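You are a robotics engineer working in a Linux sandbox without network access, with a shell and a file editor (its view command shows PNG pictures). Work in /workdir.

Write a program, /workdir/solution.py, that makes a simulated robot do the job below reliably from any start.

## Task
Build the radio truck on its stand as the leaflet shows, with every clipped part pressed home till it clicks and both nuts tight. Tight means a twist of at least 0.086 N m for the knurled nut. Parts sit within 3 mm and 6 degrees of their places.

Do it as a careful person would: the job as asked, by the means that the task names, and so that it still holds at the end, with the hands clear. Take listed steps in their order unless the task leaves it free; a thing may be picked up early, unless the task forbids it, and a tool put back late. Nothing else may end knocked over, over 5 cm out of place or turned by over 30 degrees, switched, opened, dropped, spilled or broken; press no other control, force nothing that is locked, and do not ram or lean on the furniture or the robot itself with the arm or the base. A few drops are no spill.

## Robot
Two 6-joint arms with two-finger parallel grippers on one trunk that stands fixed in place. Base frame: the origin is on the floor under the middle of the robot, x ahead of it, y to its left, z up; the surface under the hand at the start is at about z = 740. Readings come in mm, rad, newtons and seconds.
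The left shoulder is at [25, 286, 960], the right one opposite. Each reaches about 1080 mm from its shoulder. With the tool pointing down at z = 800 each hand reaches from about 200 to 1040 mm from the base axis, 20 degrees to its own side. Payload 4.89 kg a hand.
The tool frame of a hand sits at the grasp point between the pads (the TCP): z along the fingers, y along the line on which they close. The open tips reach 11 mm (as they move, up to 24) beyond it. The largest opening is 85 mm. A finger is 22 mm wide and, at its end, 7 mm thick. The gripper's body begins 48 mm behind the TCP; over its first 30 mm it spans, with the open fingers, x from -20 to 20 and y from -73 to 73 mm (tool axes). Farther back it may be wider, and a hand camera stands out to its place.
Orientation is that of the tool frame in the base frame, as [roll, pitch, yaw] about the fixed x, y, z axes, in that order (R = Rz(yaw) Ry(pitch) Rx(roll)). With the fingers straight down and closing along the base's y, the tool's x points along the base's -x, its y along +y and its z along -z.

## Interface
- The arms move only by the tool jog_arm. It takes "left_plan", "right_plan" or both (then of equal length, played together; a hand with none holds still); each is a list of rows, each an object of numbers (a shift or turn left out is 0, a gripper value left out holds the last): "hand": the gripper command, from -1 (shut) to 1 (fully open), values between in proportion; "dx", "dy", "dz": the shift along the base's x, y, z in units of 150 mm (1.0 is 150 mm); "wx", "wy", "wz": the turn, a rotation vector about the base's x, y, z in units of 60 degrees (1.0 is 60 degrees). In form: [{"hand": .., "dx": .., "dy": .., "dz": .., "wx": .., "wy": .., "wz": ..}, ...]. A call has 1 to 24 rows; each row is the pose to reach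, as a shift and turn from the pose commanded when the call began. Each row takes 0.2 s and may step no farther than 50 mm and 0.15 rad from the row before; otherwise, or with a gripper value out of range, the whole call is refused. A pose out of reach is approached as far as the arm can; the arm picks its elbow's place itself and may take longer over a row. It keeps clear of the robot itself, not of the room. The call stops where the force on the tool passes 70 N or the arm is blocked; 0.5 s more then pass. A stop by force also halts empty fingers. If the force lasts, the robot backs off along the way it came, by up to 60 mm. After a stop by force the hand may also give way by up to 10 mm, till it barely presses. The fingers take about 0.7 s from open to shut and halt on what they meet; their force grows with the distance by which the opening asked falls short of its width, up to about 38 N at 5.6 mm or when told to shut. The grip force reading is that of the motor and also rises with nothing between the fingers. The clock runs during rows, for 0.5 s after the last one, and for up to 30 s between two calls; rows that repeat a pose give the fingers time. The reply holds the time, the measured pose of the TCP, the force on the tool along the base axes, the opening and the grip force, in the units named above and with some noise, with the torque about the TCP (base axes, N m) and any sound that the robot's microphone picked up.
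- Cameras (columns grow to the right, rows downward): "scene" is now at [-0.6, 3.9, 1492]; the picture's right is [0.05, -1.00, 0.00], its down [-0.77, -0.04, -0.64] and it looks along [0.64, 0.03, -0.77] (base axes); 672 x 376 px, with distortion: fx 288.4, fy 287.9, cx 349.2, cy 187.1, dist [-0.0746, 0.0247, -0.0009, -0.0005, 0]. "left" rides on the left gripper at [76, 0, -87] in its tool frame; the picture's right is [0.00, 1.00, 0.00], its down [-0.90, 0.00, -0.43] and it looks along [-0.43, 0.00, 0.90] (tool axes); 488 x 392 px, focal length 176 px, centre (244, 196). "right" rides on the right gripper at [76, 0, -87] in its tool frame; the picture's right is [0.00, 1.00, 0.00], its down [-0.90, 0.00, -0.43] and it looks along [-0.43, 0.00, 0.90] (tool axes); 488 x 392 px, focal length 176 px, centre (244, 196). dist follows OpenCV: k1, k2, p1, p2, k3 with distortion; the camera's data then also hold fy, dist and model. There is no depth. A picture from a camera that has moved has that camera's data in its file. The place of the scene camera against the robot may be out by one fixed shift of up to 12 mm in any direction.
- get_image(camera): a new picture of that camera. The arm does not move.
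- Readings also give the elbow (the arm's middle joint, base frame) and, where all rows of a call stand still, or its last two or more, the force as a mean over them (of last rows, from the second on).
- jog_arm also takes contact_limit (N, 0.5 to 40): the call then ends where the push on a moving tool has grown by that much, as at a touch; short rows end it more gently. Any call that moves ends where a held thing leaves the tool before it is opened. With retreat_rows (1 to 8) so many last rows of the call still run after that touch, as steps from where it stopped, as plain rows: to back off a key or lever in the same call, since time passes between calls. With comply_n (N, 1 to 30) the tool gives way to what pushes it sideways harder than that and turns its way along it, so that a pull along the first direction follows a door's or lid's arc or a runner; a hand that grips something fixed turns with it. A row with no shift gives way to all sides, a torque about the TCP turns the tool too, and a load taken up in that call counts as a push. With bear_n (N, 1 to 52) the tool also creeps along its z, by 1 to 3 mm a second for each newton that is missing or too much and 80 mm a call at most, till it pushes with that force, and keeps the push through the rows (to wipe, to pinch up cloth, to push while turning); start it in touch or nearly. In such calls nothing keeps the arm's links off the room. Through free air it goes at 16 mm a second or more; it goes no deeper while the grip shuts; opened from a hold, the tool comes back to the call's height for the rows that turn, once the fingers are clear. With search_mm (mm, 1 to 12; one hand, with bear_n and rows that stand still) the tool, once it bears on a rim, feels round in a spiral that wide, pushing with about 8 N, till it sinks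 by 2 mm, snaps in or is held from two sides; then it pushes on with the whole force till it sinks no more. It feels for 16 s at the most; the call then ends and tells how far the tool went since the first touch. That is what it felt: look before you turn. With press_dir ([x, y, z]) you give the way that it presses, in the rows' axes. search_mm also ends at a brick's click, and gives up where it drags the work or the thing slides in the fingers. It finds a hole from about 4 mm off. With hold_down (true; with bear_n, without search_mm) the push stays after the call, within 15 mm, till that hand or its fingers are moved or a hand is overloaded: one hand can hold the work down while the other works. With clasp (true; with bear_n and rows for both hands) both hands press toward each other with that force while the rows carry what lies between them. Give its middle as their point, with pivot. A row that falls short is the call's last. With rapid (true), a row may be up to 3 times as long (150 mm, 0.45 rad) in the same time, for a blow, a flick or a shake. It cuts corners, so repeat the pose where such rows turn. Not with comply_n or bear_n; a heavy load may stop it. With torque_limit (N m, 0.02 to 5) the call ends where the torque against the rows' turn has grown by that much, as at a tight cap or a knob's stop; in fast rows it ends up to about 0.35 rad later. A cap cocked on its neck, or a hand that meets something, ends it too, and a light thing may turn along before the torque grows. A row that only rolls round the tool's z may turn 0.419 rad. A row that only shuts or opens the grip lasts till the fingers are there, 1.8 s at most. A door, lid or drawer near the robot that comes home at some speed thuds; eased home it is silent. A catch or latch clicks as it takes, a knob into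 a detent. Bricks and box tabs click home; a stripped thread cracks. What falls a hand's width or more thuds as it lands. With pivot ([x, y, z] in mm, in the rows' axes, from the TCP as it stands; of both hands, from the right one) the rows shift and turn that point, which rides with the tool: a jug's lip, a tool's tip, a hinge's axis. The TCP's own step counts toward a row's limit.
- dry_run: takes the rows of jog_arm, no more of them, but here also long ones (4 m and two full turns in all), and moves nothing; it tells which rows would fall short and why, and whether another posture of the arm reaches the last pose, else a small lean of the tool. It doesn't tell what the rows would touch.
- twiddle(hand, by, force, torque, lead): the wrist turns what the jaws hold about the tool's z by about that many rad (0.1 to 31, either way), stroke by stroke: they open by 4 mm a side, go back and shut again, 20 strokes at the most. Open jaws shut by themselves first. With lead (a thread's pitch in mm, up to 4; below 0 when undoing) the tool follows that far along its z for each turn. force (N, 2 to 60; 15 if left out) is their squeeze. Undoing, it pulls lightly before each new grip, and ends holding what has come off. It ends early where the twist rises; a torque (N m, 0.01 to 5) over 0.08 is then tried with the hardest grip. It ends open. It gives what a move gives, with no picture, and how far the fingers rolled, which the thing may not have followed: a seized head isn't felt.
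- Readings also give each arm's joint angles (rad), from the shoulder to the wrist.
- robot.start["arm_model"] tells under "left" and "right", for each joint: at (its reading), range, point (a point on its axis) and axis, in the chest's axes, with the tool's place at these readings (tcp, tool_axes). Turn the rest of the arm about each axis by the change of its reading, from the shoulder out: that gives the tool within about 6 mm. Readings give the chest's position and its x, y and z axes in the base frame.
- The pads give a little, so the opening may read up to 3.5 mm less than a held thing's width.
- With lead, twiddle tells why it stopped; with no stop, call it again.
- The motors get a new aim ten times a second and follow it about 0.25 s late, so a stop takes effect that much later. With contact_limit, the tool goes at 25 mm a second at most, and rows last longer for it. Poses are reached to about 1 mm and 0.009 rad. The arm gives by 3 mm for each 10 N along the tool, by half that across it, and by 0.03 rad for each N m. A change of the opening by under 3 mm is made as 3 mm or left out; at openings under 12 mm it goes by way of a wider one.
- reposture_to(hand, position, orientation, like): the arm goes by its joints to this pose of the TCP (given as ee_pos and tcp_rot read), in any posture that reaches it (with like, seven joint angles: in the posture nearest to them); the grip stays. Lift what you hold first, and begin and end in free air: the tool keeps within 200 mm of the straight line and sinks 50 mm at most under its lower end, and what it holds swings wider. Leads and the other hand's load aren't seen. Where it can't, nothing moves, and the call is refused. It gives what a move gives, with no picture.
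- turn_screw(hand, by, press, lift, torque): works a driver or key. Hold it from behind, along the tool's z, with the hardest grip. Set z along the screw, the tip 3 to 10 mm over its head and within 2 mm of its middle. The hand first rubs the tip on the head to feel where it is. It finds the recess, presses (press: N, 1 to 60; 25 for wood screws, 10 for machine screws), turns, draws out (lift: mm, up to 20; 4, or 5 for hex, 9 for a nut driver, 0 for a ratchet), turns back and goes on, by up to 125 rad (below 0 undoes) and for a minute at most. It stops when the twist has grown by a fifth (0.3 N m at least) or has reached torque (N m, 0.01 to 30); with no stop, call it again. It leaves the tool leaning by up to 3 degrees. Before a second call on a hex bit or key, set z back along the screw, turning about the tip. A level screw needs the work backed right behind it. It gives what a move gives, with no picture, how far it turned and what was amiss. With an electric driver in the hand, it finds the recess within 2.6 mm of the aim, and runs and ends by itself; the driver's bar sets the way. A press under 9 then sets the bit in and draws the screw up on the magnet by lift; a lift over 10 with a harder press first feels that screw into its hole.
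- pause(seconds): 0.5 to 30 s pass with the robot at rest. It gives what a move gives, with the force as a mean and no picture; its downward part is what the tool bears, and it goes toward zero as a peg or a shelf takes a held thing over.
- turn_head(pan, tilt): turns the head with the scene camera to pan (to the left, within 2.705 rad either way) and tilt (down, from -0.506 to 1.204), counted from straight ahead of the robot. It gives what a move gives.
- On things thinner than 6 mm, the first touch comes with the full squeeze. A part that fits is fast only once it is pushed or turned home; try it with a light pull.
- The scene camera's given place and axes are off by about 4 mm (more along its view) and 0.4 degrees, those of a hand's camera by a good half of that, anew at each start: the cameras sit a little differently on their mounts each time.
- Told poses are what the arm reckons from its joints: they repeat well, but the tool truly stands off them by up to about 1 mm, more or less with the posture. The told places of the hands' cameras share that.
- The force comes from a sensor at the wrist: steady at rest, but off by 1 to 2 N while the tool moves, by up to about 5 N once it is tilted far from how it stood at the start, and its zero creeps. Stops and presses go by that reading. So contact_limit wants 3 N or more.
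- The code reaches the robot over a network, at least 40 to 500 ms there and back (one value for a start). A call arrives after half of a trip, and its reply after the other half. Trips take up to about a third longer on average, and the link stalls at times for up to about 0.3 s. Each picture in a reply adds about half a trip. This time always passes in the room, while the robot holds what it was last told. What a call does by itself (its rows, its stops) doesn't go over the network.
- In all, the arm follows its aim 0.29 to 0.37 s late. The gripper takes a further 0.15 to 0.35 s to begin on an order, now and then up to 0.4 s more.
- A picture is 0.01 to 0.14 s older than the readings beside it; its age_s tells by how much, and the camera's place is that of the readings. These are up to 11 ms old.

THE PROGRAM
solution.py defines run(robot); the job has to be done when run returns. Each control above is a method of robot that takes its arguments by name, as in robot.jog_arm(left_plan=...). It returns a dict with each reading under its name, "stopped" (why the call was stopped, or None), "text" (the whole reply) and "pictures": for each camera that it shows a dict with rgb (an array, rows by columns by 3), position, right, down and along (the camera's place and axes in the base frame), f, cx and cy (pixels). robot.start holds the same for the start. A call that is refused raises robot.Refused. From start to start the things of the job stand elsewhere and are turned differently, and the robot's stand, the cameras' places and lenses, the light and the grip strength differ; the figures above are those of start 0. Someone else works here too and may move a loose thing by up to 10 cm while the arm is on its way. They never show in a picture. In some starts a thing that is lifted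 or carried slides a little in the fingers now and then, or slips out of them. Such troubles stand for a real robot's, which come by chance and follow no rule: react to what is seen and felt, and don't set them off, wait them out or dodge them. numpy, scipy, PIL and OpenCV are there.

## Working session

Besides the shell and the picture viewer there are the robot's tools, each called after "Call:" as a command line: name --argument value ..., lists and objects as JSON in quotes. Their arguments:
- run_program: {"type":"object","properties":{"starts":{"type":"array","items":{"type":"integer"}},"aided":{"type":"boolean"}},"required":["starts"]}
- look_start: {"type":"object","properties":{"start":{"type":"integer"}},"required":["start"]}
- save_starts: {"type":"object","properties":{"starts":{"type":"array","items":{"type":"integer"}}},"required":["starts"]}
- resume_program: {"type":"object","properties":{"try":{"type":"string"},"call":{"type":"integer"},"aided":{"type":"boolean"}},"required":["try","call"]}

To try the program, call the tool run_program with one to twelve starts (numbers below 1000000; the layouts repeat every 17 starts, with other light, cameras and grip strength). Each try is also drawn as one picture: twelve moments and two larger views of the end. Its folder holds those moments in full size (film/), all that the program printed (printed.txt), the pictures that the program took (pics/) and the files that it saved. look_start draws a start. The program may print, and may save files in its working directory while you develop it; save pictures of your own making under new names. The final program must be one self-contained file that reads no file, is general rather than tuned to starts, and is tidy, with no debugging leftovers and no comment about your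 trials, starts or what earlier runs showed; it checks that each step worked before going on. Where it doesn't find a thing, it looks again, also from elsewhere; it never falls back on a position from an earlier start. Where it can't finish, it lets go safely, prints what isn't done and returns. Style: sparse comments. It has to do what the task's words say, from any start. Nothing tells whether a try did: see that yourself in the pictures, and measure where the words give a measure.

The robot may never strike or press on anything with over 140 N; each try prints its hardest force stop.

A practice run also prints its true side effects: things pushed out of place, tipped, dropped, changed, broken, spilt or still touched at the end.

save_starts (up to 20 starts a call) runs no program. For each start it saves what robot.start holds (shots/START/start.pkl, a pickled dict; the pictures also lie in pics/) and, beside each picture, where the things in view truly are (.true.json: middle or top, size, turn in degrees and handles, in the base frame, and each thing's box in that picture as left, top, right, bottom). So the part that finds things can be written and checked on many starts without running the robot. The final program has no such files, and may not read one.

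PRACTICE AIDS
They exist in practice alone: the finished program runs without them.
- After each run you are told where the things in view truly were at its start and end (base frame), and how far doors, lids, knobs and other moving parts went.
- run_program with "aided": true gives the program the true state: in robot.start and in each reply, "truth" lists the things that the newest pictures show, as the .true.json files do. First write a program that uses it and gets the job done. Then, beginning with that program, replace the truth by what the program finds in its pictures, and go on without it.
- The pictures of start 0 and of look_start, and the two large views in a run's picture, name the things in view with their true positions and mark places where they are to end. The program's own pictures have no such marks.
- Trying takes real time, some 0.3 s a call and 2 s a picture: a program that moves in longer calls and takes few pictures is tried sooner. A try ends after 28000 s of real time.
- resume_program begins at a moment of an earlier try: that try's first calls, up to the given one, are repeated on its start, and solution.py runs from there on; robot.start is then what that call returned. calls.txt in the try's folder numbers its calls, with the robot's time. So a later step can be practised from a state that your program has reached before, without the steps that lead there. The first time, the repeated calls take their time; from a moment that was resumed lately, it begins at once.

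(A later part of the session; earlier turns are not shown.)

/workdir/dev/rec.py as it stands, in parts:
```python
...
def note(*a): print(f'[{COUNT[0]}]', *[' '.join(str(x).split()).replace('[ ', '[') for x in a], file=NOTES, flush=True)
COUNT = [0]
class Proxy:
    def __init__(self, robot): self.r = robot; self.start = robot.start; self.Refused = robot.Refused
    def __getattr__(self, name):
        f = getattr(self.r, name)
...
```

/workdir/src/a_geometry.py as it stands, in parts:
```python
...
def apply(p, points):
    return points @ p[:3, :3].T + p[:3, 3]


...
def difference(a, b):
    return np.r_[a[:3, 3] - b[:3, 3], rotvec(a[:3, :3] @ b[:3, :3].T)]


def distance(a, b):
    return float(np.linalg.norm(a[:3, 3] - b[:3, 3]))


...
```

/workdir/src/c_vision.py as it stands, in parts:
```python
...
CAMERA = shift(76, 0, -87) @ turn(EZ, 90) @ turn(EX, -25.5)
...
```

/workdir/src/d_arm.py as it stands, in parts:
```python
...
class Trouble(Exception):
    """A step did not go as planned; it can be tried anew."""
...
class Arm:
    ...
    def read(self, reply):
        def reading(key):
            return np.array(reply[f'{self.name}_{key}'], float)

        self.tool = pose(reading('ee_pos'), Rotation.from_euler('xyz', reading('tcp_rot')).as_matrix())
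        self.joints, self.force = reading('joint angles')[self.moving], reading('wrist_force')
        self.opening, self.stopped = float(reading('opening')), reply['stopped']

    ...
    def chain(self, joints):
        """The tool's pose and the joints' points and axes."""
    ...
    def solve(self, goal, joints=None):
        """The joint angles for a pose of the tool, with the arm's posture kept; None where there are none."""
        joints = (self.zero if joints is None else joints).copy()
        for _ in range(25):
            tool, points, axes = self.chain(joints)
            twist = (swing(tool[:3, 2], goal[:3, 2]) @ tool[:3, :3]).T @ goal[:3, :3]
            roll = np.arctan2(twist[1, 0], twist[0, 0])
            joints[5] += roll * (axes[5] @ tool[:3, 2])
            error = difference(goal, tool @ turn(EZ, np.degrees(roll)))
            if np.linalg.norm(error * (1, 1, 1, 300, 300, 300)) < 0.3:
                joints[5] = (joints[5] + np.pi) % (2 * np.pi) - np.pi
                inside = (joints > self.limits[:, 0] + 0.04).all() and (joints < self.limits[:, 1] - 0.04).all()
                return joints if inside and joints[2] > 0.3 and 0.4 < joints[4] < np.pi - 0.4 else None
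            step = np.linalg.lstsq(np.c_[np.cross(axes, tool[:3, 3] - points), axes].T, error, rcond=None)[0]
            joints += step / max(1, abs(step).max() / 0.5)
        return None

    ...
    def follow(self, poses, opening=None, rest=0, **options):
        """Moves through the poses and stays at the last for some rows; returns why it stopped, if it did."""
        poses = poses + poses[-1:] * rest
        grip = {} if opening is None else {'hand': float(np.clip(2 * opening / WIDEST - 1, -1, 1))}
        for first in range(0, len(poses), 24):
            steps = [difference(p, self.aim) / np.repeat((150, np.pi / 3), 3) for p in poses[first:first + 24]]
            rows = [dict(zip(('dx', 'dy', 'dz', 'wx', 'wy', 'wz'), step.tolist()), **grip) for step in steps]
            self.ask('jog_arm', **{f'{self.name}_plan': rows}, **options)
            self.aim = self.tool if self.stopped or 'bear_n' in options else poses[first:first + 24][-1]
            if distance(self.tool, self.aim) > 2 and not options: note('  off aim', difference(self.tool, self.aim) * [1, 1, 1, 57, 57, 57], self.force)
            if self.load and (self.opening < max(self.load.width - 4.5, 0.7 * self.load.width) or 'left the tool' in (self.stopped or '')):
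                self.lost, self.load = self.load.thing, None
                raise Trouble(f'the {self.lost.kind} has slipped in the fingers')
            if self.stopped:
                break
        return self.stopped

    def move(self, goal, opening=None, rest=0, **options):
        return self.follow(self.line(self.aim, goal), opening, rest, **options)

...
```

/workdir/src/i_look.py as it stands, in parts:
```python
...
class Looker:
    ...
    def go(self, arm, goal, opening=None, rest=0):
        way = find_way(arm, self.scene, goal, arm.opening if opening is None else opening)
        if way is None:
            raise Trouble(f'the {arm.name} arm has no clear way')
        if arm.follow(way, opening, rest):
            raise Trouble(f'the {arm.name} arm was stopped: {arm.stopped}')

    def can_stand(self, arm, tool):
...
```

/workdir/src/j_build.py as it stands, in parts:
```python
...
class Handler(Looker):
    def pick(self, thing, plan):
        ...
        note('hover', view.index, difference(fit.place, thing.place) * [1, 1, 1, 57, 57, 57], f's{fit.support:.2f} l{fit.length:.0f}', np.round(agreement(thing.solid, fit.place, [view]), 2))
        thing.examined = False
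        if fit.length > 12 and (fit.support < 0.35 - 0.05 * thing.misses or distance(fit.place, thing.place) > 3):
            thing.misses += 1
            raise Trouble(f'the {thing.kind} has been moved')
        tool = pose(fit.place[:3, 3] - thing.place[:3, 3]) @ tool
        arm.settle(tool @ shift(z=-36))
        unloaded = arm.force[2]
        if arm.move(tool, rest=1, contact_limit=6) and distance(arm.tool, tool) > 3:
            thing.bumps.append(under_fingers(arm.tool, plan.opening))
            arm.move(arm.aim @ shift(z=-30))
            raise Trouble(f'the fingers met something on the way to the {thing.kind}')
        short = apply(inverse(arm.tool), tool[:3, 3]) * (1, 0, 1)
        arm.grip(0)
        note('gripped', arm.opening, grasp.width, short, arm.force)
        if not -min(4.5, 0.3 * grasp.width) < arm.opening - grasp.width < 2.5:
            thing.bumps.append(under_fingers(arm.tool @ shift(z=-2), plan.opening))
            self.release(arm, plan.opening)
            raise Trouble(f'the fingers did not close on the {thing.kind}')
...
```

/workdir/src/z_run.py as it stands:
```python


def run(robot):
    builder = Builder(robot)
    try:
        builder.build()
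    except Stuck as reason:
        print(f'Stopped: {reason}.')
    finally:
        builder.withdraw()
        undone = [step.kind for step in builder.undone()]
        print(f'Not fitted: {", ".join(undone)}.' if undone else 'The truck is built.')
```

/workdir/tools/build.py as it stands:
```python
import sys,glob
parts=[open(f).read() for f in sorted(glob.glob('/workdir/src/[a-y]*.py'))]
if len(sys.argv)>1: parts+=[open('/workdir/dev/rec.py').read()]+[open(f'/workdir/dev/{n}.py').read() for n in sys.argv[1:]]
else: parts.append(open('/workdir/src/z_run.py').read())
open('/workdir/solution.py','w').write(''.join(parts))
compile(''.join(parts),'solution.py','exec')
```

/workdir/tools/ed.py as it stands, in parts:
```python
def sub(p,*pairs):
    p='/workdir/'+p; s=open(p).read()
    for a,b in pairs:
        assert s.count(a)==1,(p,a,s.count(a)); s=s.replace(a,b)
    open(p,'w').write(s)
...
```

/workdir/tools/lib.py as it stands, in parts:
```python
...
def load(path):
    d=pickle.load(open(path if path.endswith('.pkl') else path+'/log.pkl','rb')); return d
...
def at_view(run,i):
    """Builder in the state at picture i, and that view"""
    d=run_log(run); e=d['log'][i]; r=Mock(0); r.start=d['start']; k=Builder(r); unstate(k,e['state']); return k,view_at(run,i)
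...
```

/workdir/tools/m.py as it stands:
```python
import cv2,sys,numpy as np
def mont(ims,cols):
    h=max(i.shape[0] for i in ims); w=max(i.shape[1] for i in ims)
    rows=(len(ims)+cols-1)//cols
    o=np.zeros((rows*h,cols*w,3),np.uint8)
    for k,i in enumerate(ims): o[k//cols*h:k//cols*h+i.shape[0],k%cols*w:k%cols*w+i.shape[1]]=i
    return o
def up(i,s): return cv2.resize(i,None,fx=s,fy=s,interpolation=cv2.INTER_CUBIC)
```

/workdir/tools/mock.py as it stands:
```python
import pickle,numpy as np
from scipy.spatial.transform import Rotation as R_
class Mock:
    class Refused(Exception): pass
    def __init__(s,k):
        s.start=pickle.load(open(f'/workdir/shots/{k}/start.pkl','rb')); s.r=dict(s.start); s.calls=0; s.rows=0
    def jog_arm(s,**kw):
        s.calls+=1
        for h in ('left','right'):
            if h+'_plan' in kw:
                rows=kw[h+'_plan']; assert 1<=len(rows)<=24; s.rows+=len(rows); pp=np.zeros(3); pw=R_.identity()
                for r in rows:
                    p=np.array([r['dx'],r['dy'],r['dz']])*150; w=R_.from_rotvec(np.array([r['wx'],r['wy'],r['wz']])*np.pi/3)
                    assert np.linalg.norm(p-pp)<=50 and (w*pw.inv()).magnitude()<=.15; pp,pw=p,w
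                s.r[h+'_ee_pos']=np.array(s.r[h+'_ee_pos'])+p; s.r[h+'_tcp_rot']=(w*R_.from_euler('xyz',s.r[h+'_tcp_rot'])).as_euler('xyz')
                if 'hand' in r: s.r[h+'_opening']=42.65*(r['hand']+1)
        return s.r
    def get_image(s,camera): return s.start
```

```bash
cd /workdir; cat > /tmp/q.py <<'E'
exec(open('/workdir/tools/lib.py').read())
import re
out=pickle.load(open('runs/034_start109/reach.pkl','rb'))
k,_=at_view('030_start109',81); arm=k.arms[0]
print(arm.points.round())
def seg(p,a,b): t=np.clip((p-a)@(b-a)/((b-a)@(b-a)),0,1); return np.linalg.norm(p-a-t*(b-a))
rows=[]
for T,j,t in out:
    ok=t.startswith('every')
    if not ok and 'no clear posture' not in t: continue
    P=arm.chain(j)[1]; 
    rows.append((ok,j[2],j[3],j[4],j[1],j[5],np.linalg.norm(P[3]-P[1]),seg(P[4],P[1],P[2]),seg(P[5],P[1],P[2]),seg(apply(T,CAMERA[:3,3]),P[2],P[3]),P[3][0],P[5][0]))
R=np.array(rows); np.set_printoptions(precision=2,linewidth=200)
print('bad'); print(R[R[:,0]==0][np.argsort(R[R[:,0]==0][:,1])][:,1:]); 
g=R[R[:,0]==1]; print('good, elbow>2.72'); print(g[g[:,1]>2.72][np.argsort(g[g[:,1]>2.72][:,1])][:,1:]); print('good j3>4.1'); print(g[g[:,2]>4.1][:,1:])
E
python /tmp/q.py | cut -c1-110
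```

```text
[[  60.  420.  960.]
 [  51.  282.  960.]
 [ 170.  406. 1370.]
 [ 560.  380. 1330.]
 [ 551.  254. 1330.]
 [ 651.  247. 1230.]]
bad
[[  2.4    4.2    2.31   0.93   1.84 324.05 266.22 312.89 215.8  261.71 317.45]
 [  2.49   4.26   2.55   1.06   2.29 292.9  238.36 272.51 188.4  172.12 197.54]
 [  2.51   4.15   2.08   0.92  -1.68 286.35 232.25 310.99 142.17 200.69 226.54]
 [  2.62   4.6    0.69   1.25   0.73 248.59 194.82 249.24 286.   198.05 277.08]
 [  2.64   4.67   1.86   0.97   0.23 244.32 190.34 233.18 184.12 186.95 222.57]
 [  2.64   4.26   2.64   1.16  -1.01 243.42 189.43 233.49  57.75 210.15 324.71]
 [  2.7    4.23   0.55   1.01  -1.94 224.8  169.15 258.1  288.41 170.51 400.62]
 [  2.7    4.64   1.45   1.01   0.94 224.07 168.3  233.8  255.07 208.64 348.76]
 [  2.7    4.46   0.65   0.97  -2.22 223.89 168.12 243.04 275.98 135.84 371.58]
 [  2.71   4.44   2.6    1.17  -1.53 221.54 165.45 201.99  60.39 187.01 296.85]
 [  2.72   4.64   1.66   1.05   1.36 219.07 162.62 225.13 250.57 177.11 360.15]
 [  2.73   4.66   0.97   1.09   0.91 213.88 156.61 224.76 281.46 161.14 379.36]
 [  2.74   4.57   1.92   1.04  -1.12 212.68 155.21 220.29 130.61 165.57 223.7 ]
 [  2.75   4.31   0.83   0.83  -2.69 208.53 150.31 249.03 282.36 207.14 342.11]
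 [  2.75   4.39   0.83   0.92  -1.38 207.58 149.17 242.09 254.54 180.23 390.3 ]
 [  2.75   4.42   1.9    0.88   1.12 207.24 148.75 233.44 229.49 201.67 348.75]
 [  2.75   4.13   0.83   0.92   1.64 207.2  148.73 261.11 308.09 163.18 387.09]
 [  2.77   4.51   2.51   1.01   0.37 203.79 144.57 187.67 118.79 187.33 305.  ]
 [  2.78   4.55   1.38   0.98  -2.11 200.73 140.79 226.52 206.95 183.98 297.19]
 [  2.78   2.58   1.57  -0.3   -2.77 198.47 138.07 223.84 251.29 127.2  293.16]
 [  2.79   3.48   1.25   0.27   1.23 197.55 136.89 276.8  283.9  157.31 362.64]
 [  2.79   2.71   1.55  -0.08   2.93 197.43 136.76 233.13 274.83 174.95 327.54]
 [  2.79   3.71   1.36   0.44  -0.59 196.93 136.1  276.52 202.99 163.85 363.67]
 [  2.79   3.94   2.67   0.9    0.09 196.79 135.91 222.86  80.04 180.22 271.1 ]
 [  2.79   2.71   1.58  -0.07  -2.41 196.14 135.12 231.53 231.93 174.75 324.45]
 [  2.79   2.19   1.09   0.34   0.69 195.82 134.71 186.03 270.66 108.46 270.23]
 [  2.79   4.56   2.33   1.16  -1.49 195.68 134.44 186.19  81.39 165.88 290.64]
 [  2.79   4.29   0.68   1.03  -1.21 195.6  134.37 234.02 264.14 150.79 375.85]
 [  2.8    3.47   1.3    0.43   0.61 195.06 133.73 273.48 253.85 172.74 364.19]
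 [  2.8    2.79   1.55  -0.06   2.69 194.96 133.62 236.93 280.75 145.38 312.51]
 [  2.8    3.98   1.21   0.61   2.14 194.76 133.32 264.66 304.48 182.27 383.53]
 [  2.8    4.26   1.83   0.89  -1.95 194.29 132.69 239.5  175.83 170.14 246.34]
 [  2.8    3.46   0.69   0.46  -0.82 194.19 132.61 265.47 259.07 163.74 388.  ]
 [  2.8    2.8    1.52  -0.07  -0.79 194.15 132.58 236.5  182.82 187.95 301.05]
 [  2.8    2.68   0.65   0.17  -2.08 194.06 132.46 236.61 290.88 196.81 322.72]
 [  2.8    4.59   1.28   0.97   0.32 193.46 131.59 215.85 241.79 179.36 309.12]
 [  2.8    3.11   1.26   0.14  -2.6  193.38 131.59 256.61 267.45 163.57 355.6 ]
 [  2.8    2.83   1.35  -0.    -0.6  193.27 131.44 237.67 203.68 190.77 300.03]
 [  2.8    3.81   1.52   0.52  -1.24 192.69 130.66 269.24 186.83 200.04 332.98]
 [  2.8    3.21   0.93   0.37   0.81 192.68 130.68 260.6  282.99 201.19 319.36]
 [  2.8    3.45   1.44   0.21  -2.75 192.32 130.21 269.69 260.52 193.52 292.64]
 [  2.81   4.1    2.22   0.86  -2.53 191.73 129.39 234.02 172.46 178.22 277.78]
 [  2.81   2.67   0.68   0.37  -0.06 191.7  129.41 232.4  265.77 161.03 349.36]
 [  2.81   2.24   0.7    0.11  -2.06 191.6  129.26 200.04 287.11  80.61 287.26]
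 [  2.81   4.17   0.74   0.9   -0.96 190.52 127.8  239.49 256.51 151.61 377.84]
 [  2.81   4.14   0.9    0.92   1.13 189.63 126.63 245.15 295.57 174.77 352.24]
 [  2.82   2.51   1.54  -0.34  -1.93 189.24 126.17 203.85 210.53 150.17 304.97]
 [  2.82   3.18   1.61  -0.02  -2.44 188.66 125.41 253.73 231.61 162.24 340.53]
 [  2.82   2.98   1.21  -0.04   1.2  188.23 124.83 240.75 284.88 124.43 322.65]
 [  2.82   4.62   1.78   1.09   0.13 188.03 124.47 198.81 186.89 164.88 312.61]
 [  2.82   4.12   1.68   0.66   2.55 187.33 123.58 246.95 270.11 177.27 355.17]]
good, elbow>2.72
[[  2.72   3.24   1.94   0.34   0.94 217.48 160.9  294.44 217.04 220.8  362.83]
 [  2.72   3.35   1.7    0.39  -1.19 217.17 160.53 298.93 165.33 201.66 366.77]
 [  2.72   4.17   1.82   0.69  -0.65 216.81 160.06 268.28 150.7  211.23 381.32]
 [  2.72   3.35   1.4    0.34   2.17 216.29 159.51 298.5  294.97 201.36 386.83]
 [  2.73   2.1    1.2   -0.27  -2.73 215.87 159.02 199.67 277.48 147.27 314.3 ]
 [  2.73   3.08   1.9    0.18   1.31 215.64 158.77 286.38 238.87 227.03 350.08]
 [  2.73   2.95   1.28   0.11  -2.27 215.63 158.76 277.95 250.69 202.36 378.76]
 [  2.73   3.12   0.85   0.45   1.52 214.95 157.97 286.86 309.36 230.22 331.44]
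 [  2.73   2.9    1.62   0.14   0.56 214.87 157.88 272.8  226.3  222.54 308.85]
 [  2.73   3.2    1.74   0.08   2.5  214.74 157.72 290.86 269.66 210.37 296.68]
 [  2.73   2.73   1.71   0.01   1.3  214.59 157.56 259.52 254.77 217.23 326.47]
 [  2.73   3.16   0.89   0.43  -0.68 214.32 157.23 287.48 243.56 215.75 387.68]
 [  2.73   4.33   1.62   0.85   1.49 214.22 157.04 256.92 267.26 184.84 238.48]
 [  2.73   2.73   0.65   0.28   1.05 214.1  156.99 267.29 299.75 179.59 384.96]
 [  2.73   4.04   1.98   0.74  -0.83 213.19 155.85 270.   130.42 205.16 298.1 ]
 [  2.74   2.68   1.56  -0.07  -2.34 213.04 155.74 252.4  230.16 202.08 343.13]
 [  2.74   2.87   1.56   0.03   1.64 212.69 155.32 268.   277.05 205.55 358.42]
 [  2.74   2.89   1.65   0.13  -1.1  212.02 154.54 268.55 169.79 220.13 338.06]
 [  2.74   2.68   1.65   0.02  -3.01 211.59 154.03 250.85 256.   174.99 324.19]
 [  2.74   2.78   1.49   0.11  -2.53 211.35 153.75 258.96 246.15 219.14 315.47]
 [  2.74   3.19   2.56   0.47   1.97 210.44 152.67 273.9  196.33 222.93 317.28]
 [  2.74   2.08   0.89   0.04   0.77 210.31 152.5  200.34 283.12 163.52 326.1 ]
 [  2.75   4.14   1.66   0.8    1.38 209.37 151.33 268.24 261.77 209.75 360.33]
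 [  2.75   1.98   1.13  -0.33  -2.54 207.59 149.24 177.72 274.71 138.52 305.33]
 [  2.75   3.34   1.46   0.32  -1.23 207.44 149.08 286.98 192.43 168.92 353.12]
 [  2.76   2.06   1.07  -0.25   0.25 206.95 148.47 186.87 253.62  75.73 253.89]
 [  2.76   4.13   1.61   0.75   1.25 206.82 148.28 267.49 261.03 200.36 377.8 ]
 [  2.76   2.99   1.42  -0.05  -0.85 206.61 148.09 268.06 193.12 203.69 329.42]
 [  2.76   3.84   1.77   0.44  -1.65 205.71 146.96 279.92 174.59 192.08 367.37]
 [  2.76   2.04   0.79   0.08  -0.6  205.42 146.62 195.45 251.52  34.99 223.84]
 [  2.76   2.73   1.84  -0.1    2.6  205.13 146.29 247.55 261.17 195.38 284.65]
 [  2.76   4.01   1.09   0.74  -0.4  204.99 146.07 272.68 231.11 208.34 334.01]
 [  2.76   2.42   1.4   -0.31   0.91 204.96 146.08 217.5  261.07 119.23 291.07]
 [  2.76   3.42   1.88   0.21  -2.86 204.1  145.02 282.23 231.4  208.72 362.76]
 [  2.77   3.51   1.66   0.29  -1.08 203.57 144.37 284.72 168.68 201.33 374.18]
 [  2.77   2.93   1.57   0.16  -1.97 203.5  144.3  259.31 209.78 209.55 333.17]
 [  2.77   2.83   1.25  -0.09  -1.79 203.49 144.29 252.3  231.57 183.75 359.31]
 [  2.77   3.43   1.2    0.27   0.13 203.21 143.94 282.98 239.88 175.05 380.76]
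 [  2.77   2.68   1.72  -0.19   0.98 202.6  143.21 238.75 239.65 188.62 306.53]
 [  2.77   2.94   1.84  -0.02  -1.82 202.37 142.92 259.74 176.57 168.77 322.86]
 [  2.77   3.01   1.13   0.15  -2.36 201.51 141.86 262.61 267.31 208.42 321.51]
 [  2.77   2.39   1.07   0.2   -1.01 201.42 141.74 213.87 229.15 136.33 307.68]
 [  2.78   3.45   1.71   0.42  -0.34 200.29 140.33 279.63 172.64 205.82 357.47]
 [  2.78   3.     1.32   0.19   2.28 200.06 140.05 259.42 299.98 195.01 355.8 ]
 [  2.78   3.89   2.2    0.74  -1.15 199.66 139.52 257.12 111.13 200.33 314.37]
 [  2.78   3.38   2.03   0.46  -2.66 199.64 139.53 274.19 209.61 207.97 307.81]
 [  2.78   3.92   1.96   0.71  -0.67 199.14 138.86 264.09 134.28 200.37 347.36]
 [  2.78   3.05   1.68   0.15  -0.99 199.06 138.81 261.74 165.52 195.97 344.48]
 [  2.78   2.77   2.1   -0.09   1.63 198.83 138.52 244.98 231.94 190.06 311.77]
 [  2.78   3.16   1.62   0.2    1.33 198.32 137.87 267.04 263.12 204.21 342.81]
 [  2.78   2.68   1.32  -0.19  -2.22 198.18 137.7  232.56 244.78 183.33 311.07]
 [  2.78   2.73   1.21   0.17  -0.5  198.17 137.69 237.48 218.46 194.87 331.17]
 [  2.79   2.79   1.54  -0.05  -0.84 197.42 136.75 240.07 180.68 164.9  329.76]
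 [  2.79   2.93   1.48  -0.02  -0.62 197.32 136.63 250.52 189.77 194.5  311.26]
 [  2.79   2.8    1.52   0.01   0.17 196.22 135.23 239.38 214.52 188.29 329.58]
 [  2.79   2.95   1.67  -0.05   1.15 195.93 134.86 250.52 251.71 190.89 306.25]
 [  2.79   3.06   1.73   0.06  -2.6  195.41 134.2  257.3  230.46 195.72 332.44]]
good j3>4.1
[[  2.56   4.22   0.76   0.89  -2.22 270.34 216.83 302.78 282.44 223.32 445.03]
 [  2.76   4.13   1.61   0.75   1.25 206.82 148.28 267.49 261.03 200.36 377.8 ]
 [  2.61   4.33   2.15   0.84   2.53 255.03 201.48 267.88 217.69 208.34 260.46]
 [  2.5    4.25   1.4    0.77   2.88 291.89 237.43 324.81 273.3  261.76 295.97]
 [  2.61   4.17   1.67   0.78  -0.14 253.41 199.84 302.24 185.37 258.92 422.43]
 [  2.56   4.19   0.81   0.93   1.73 270.38 216.88 306.49 307.8  261.6  433.22]
 [  2.75   4.14   1.66   0.8    1.38 209.37 151.33 268.24 261.77 209.75 360.33]
 [  2.3    4.25   2.08   0.98   0.59 358.67 294.74 336.85 182.51 330.24 417.63]
 [  2.42   4.34   2.07   0.98  -2.41 317.67 260.68 307.9  161.56 279.75 357.25]
 [  2.45   4.12   1.46   0.8   -1.55 309.39 253.38 348.23 201.43 302.65 381.89]
 [  2.48   4.72   1.15   1.17  -0.27 298.75 243.72 273.68 227.47 237.52 432.81]
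 [  2.62   4.36   1.61   0.81  -2.71 251.03 197.37 282.39 221.37 249.48 353.5 ]
 [  2.34   4.23   1.07   0.85  -0.52 345.81 284.44 355.89 230.4  358.07 468.15]
 [  2.62   4.13   0.6    0.92   2.61 248.46 194.72 286.71 309.07 240.83 322.59]
 [  2.62   4.46   1.34   0.94  -0.11 249.45 195.73 273.4  218.74 243.19 398.24]
 [  2.55   4.45   0.83   0.94  -1.96 273.35 219.76 284.53 261.11 224.43 439.64]
 [  2.59   4.26   2.17   0.98   1.31 259.19 205.72 276.57 212.66 249.39 384.04]
 [  2.33   4.19   1.42   0.83  -1.43 349.55 287.47 362.05 201.56 309.28 341.66]
 [  2.43   4.24   2.34   1.03   0.14 314.53 257.93 301.8  124.43 302.04 424.69]
 [  2.44   4.55   1.08   1.1    0.59 311.69 255.39 301.07 266.37 265.92 458.76]
 [  2.37   4.33   1.19   0.96  -0.77 335.64 276.04 340.16 217.06 305.48 354.95]
 [  2.36   4.28   1.66   0.97  -1.24 340.2  279.84 343.25 170.94 322.16 494.54]
 [  2.5    4.35   1.06   0.98   1.93 290.12 235.77 310.67 299.03 281.63 428.2 ]
 [  2.72   4.17   1.82   0.69  -0.65 216.81 160.06 268.28 150.7  211.23 381.32]
 [  2.54   4.61   1.64   1.07  -1.33 277.13 223.41 267.93 163.15 254.07 376.56]
 [  2.66   4.44   1.62   0.84   1.78 236.78 182.32 262.94 267.08 227.1  403.3 ]
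 [  2.58   4.2    2.07   0.78  -2.9  263.45 210.   291.66 199.85 272.71 414.86]
 [  2.68   4.39   1.79   0.78  -1.43 231.65 176.74 260.52 157.99 237.59 384.02]
 [  2.68   4.2    1.92   0.83   2.25 230.54 175.54 274.15 252.92 232.57 373.14]
 [  2.55   4.28   1.91   0.84   0.36 273.91 220.31 297.66 186.73 279.52 425.24]
 [  2.6    4.14   1.02   0.84  -2.22 256.47 202.97 307.39 267.47 228.1  438.74]
 [  2.64   4.49   1.4    0.95   0.33 243.99 190.01 265.83 233.43 207.92 404.82]
 [  2.44   4.46   1.57   0.9    0.92 311.54 255.27 308.9  248.96 316.01 459.29]
 [  2.59   4.45   2.23   1.04   2.29 259.61 206.13 252.68 206.67 237.05 376.36]
 [  2.54   4.56   1.11   1.05  -2.36 277.79 224.05 280.28 235.83 247.7  431.64]
 [  2.34   4.37   1.53   1.02  -2.66 346.64 285.1  337.46 225.72 329.68 434.93]
 [  2.64   4.31   2.11   0.93  -0.75 242.57 188.52 263.65 115.44 214.91 299.09]
 [  2.22   4.2    1.12   0.96   1.48 386.77 316.03 378.51 297.06 386.84 485.89]
 [  2.47   4.21   1.66   0.88  -1.34 302.47 247.15 331.03 173.7  306.58 434.85]
 [  2.06   4.16   1.48   0.99  -1.41 441.92 352.69 398.83 195.09 413.22 477.39]
 [  2.32   4.13   1.74   0.85   1.75 352.49 289.84 364.79 266.09 307.29 356.15]
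 [  2.39   4.13   2.49   0.96  -2.93 328.05 269.65 310.22 163.89 324.15 432.08]
 [  2.51   4.36   1.79   0.93   1.17 287.29 233.11 300.57 242.13 277.96 440.23]
 [  2.65   4.2    2.09   0.81   2.31 241.12 186.99 274.58 237.58 233.92 334.12]
 [  2.73   4.33   1.62   0.85   1.49 214.22 157.04 256.92 267.26 184.84 238.48]
 [  2.57   4.51   1.41   0.98  -1.13 268.28 214.78 279.41 193.   234.66 426.16]
 [  2.67   4.11   1.95   0.81   0.95 233.68 178.99 283.38 216.86 216.61 378.8 ]
 [  2.59   4.58   1.03   0.96  -2.06 261.46 207.98 266.97 236.75 249.44 415.07]
 [  2.47   4.17   0.59   1.07   2.52 302.67 247.34 320.15 307.32 282.83 413.43]
 [  2.42   4.23   0.97   0.99   2.49 317.93 260.91 338.76 301.64 285.44 326.44]
 [  2.35   4.17   2.21   0.94   0.07 343.49 282.55 332.86 135.47 344.59 478.36]
 [  2.5    4.16   2.08   0.83  -1.37 291.54 237.11 313.49 129.99 236.54 283.68]]
```

```bash
cd /workdir; PYTHONPATH=tools python - <<'E'
from ed import *
sub('src/d_arm.py',
("""                return joints if inside and joints[2] > 0.3 and 0.4 < joints[4] < np.pi - 0.4 else None
""","""                folded = joints[2] > 2.76 - 0.45 * max(0, joints[3] - 4.1) or joints[3] + joints[4] > 6.2
                return joints if inside and not folded and joints[2] > 0.3 and 0.4 < joints[4] < np.pi - 0.4 else None
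"""),
("""            self.aim = self.tool if self.stopped or 'bear_n' in options else poses[first:first + 24][-1]
            if distance(self.tool, self.aim) > 2 and not options: note('  off aim', difference(self.tool, self.aim) * [1, 1, 1, 57, 57, 57], self.force)
""","""            self.aim = poses[first:first + 24][-1]
            if np.linalg.norm(difference(self.tool, self.aim) * (1, 1, 1, 90, 90, 90)) > 4 or self.stopped or 'bear_n' in options:
                note('  off aim', difference(self.tool, self.aim) * [1, 1, 1, 57, 57, 57], self.force) if not self.stopped and 'bear_n' not in options else 0
                self.aim = self.tool
"""))
sub('src/j_build.py',
("""        if arm.move(tool, rest=1, contact_limit=6) and distance(arm.tool, tool) > 3:
""","""        arm.move(tool, rest=1, contact_limit=6)
        if distance(arm.tool, tool) > 3:
"""))
sub('src/i_look.py',
("""        if arm.follow(way, opening, rest):
            raise Trouble(f'the {arm.name} arm was stopped: {arm.stopped}')
""","""        if arm.follow(way, opening, rest) or distance(arm.tool, goal) > 40:
            raise Trouble(f'the {arm.name} arm was stopped on its way')
"""))
E
time OMP_NUM_THREADS=1 timeout 575 python /tmp/plan.py
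```

```text
0: clr-keeper[0>0 c2] clr-nut[0>0 c3] clr-stopper[0>0 c2] trn-lamp bar[90>18 c10]
1: clr-receiver[0>0 c2] clr-stopper[0>0 c2] clr-stopper[0>0 c3] clr-strap[0>0 c2] trn-keeper[17>0 c6] trn-servo[90>10 c9]
2: clr-strap[0>0 c2] keeper:c8,t27/22 trn-receiver[90>90 c5] trn-receiver[90>26 c5] trn-servo[90>10 c10] trn-bumper[90>21 c7]
3: clr-nut[0>0 c2] clr-stopper[0>0 c4] trn-servo[90>10 c12] (bumper 17s) bumper:c15,t23/23
4: clr-receiver[0>0 c2] clr-strap[0>0 c3] clr-stopper[0>0 c2] clr-lamp bar[0>0 c2] trn-servo[90>90 c3] trn-servo[90>10 c9]
5: clr-nut[0>0 c2] clr-stopper[0>0 c2] trn-servo[90>90 c3] trn-servo[90>10 c9] aerial:c8,t23/22 spoiler:c8,t39/7
6: clr-servo[90>10 c9] clr-stopper[0>0 c4] clr-strap[0>0 c1] clr-lamp bar[0>0 c3] trn-keeper[180>137 c6] trn-keeper[137>72 c8] keeper:c11,t49/22 (bumper 33s) trn-bumper[0>0 c1]
7: clr-strap[0>0 c1] clr-bumper[0>0 c1] trn-receiver[90>20 c8] trn-servo[90>10 c9] trn-spoiler[55>0 c7]
8: clr-strap[0>0 c2] clr-bumper[0>0 c1] trn-keeper[56>7 c7] trn-servo[90>17 c14] battery:c9,t0/0
9: motor:c8,t0/0 clr-bumper[0>0 c1] clr-lamp bar[0>0 c6] trn-receiver[0>0 c3] trn-servo[90>10 c12]
10: trn-motor[90>27 c7] motor:c10,t27/0 clr-strap[0>0 c3] trn-servo[90>10 c9] trn-bumper[1>0 c11] (bumper 8s) trn-bumper[1>0 c3]
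11: trn-motor[0>0 c4] clr-strap[0>0 c2] trn-servo[90>90 c5] trn-servo[90>10 c9] trn-bumper[0>0 c9] (bumper 9s) bumper:c9,t0/0
12: clr-nut[0>0 c3] clr-nut[0>0 c2] clr-stopper[0>0 c2] trn-receiver[0>0 c6] trn-servo[131>108 c9] trn-servo[108>10 c11]
13: motor:c10,t7/7 clr-strap[0>0 c2] clr-stopper[0>0 c2] clr-stopper[0>0 c2] clr-lamp bar[0>0 c5] trn-receiver[0>0 c4] trn-servo[90>10 c9]
14: clr-bumper[0>0 c2] clr-strap[0>0 c6] trn-servo[68>10 c12] trn-battery[0>0 c4] trn-stopper[90>3 c17]
15: clr-strap[0>0 c2] clr-spoiler[0>0 c2] trn-servo[90>10 c9] trn-battery[3>0 c7] trn-bumper[17>0 c4] clr-lamp bar[0>0 c7] clr-stopper[0>0 c5]
16: (motor 8s) trn-motor[0>0 c4] clr-keeper[14>0 c2] clr-receiver[0>0 c1] trn-keeper[55>7 c8] trn-servo[90>10 c9]
real	5m8.044s
user	9m59.656s
sys	0m0.925s
```

```bash
cd /workdir; python tools/build.py full; cp -r src /tmp/src_035
```

```text
(no output)
```

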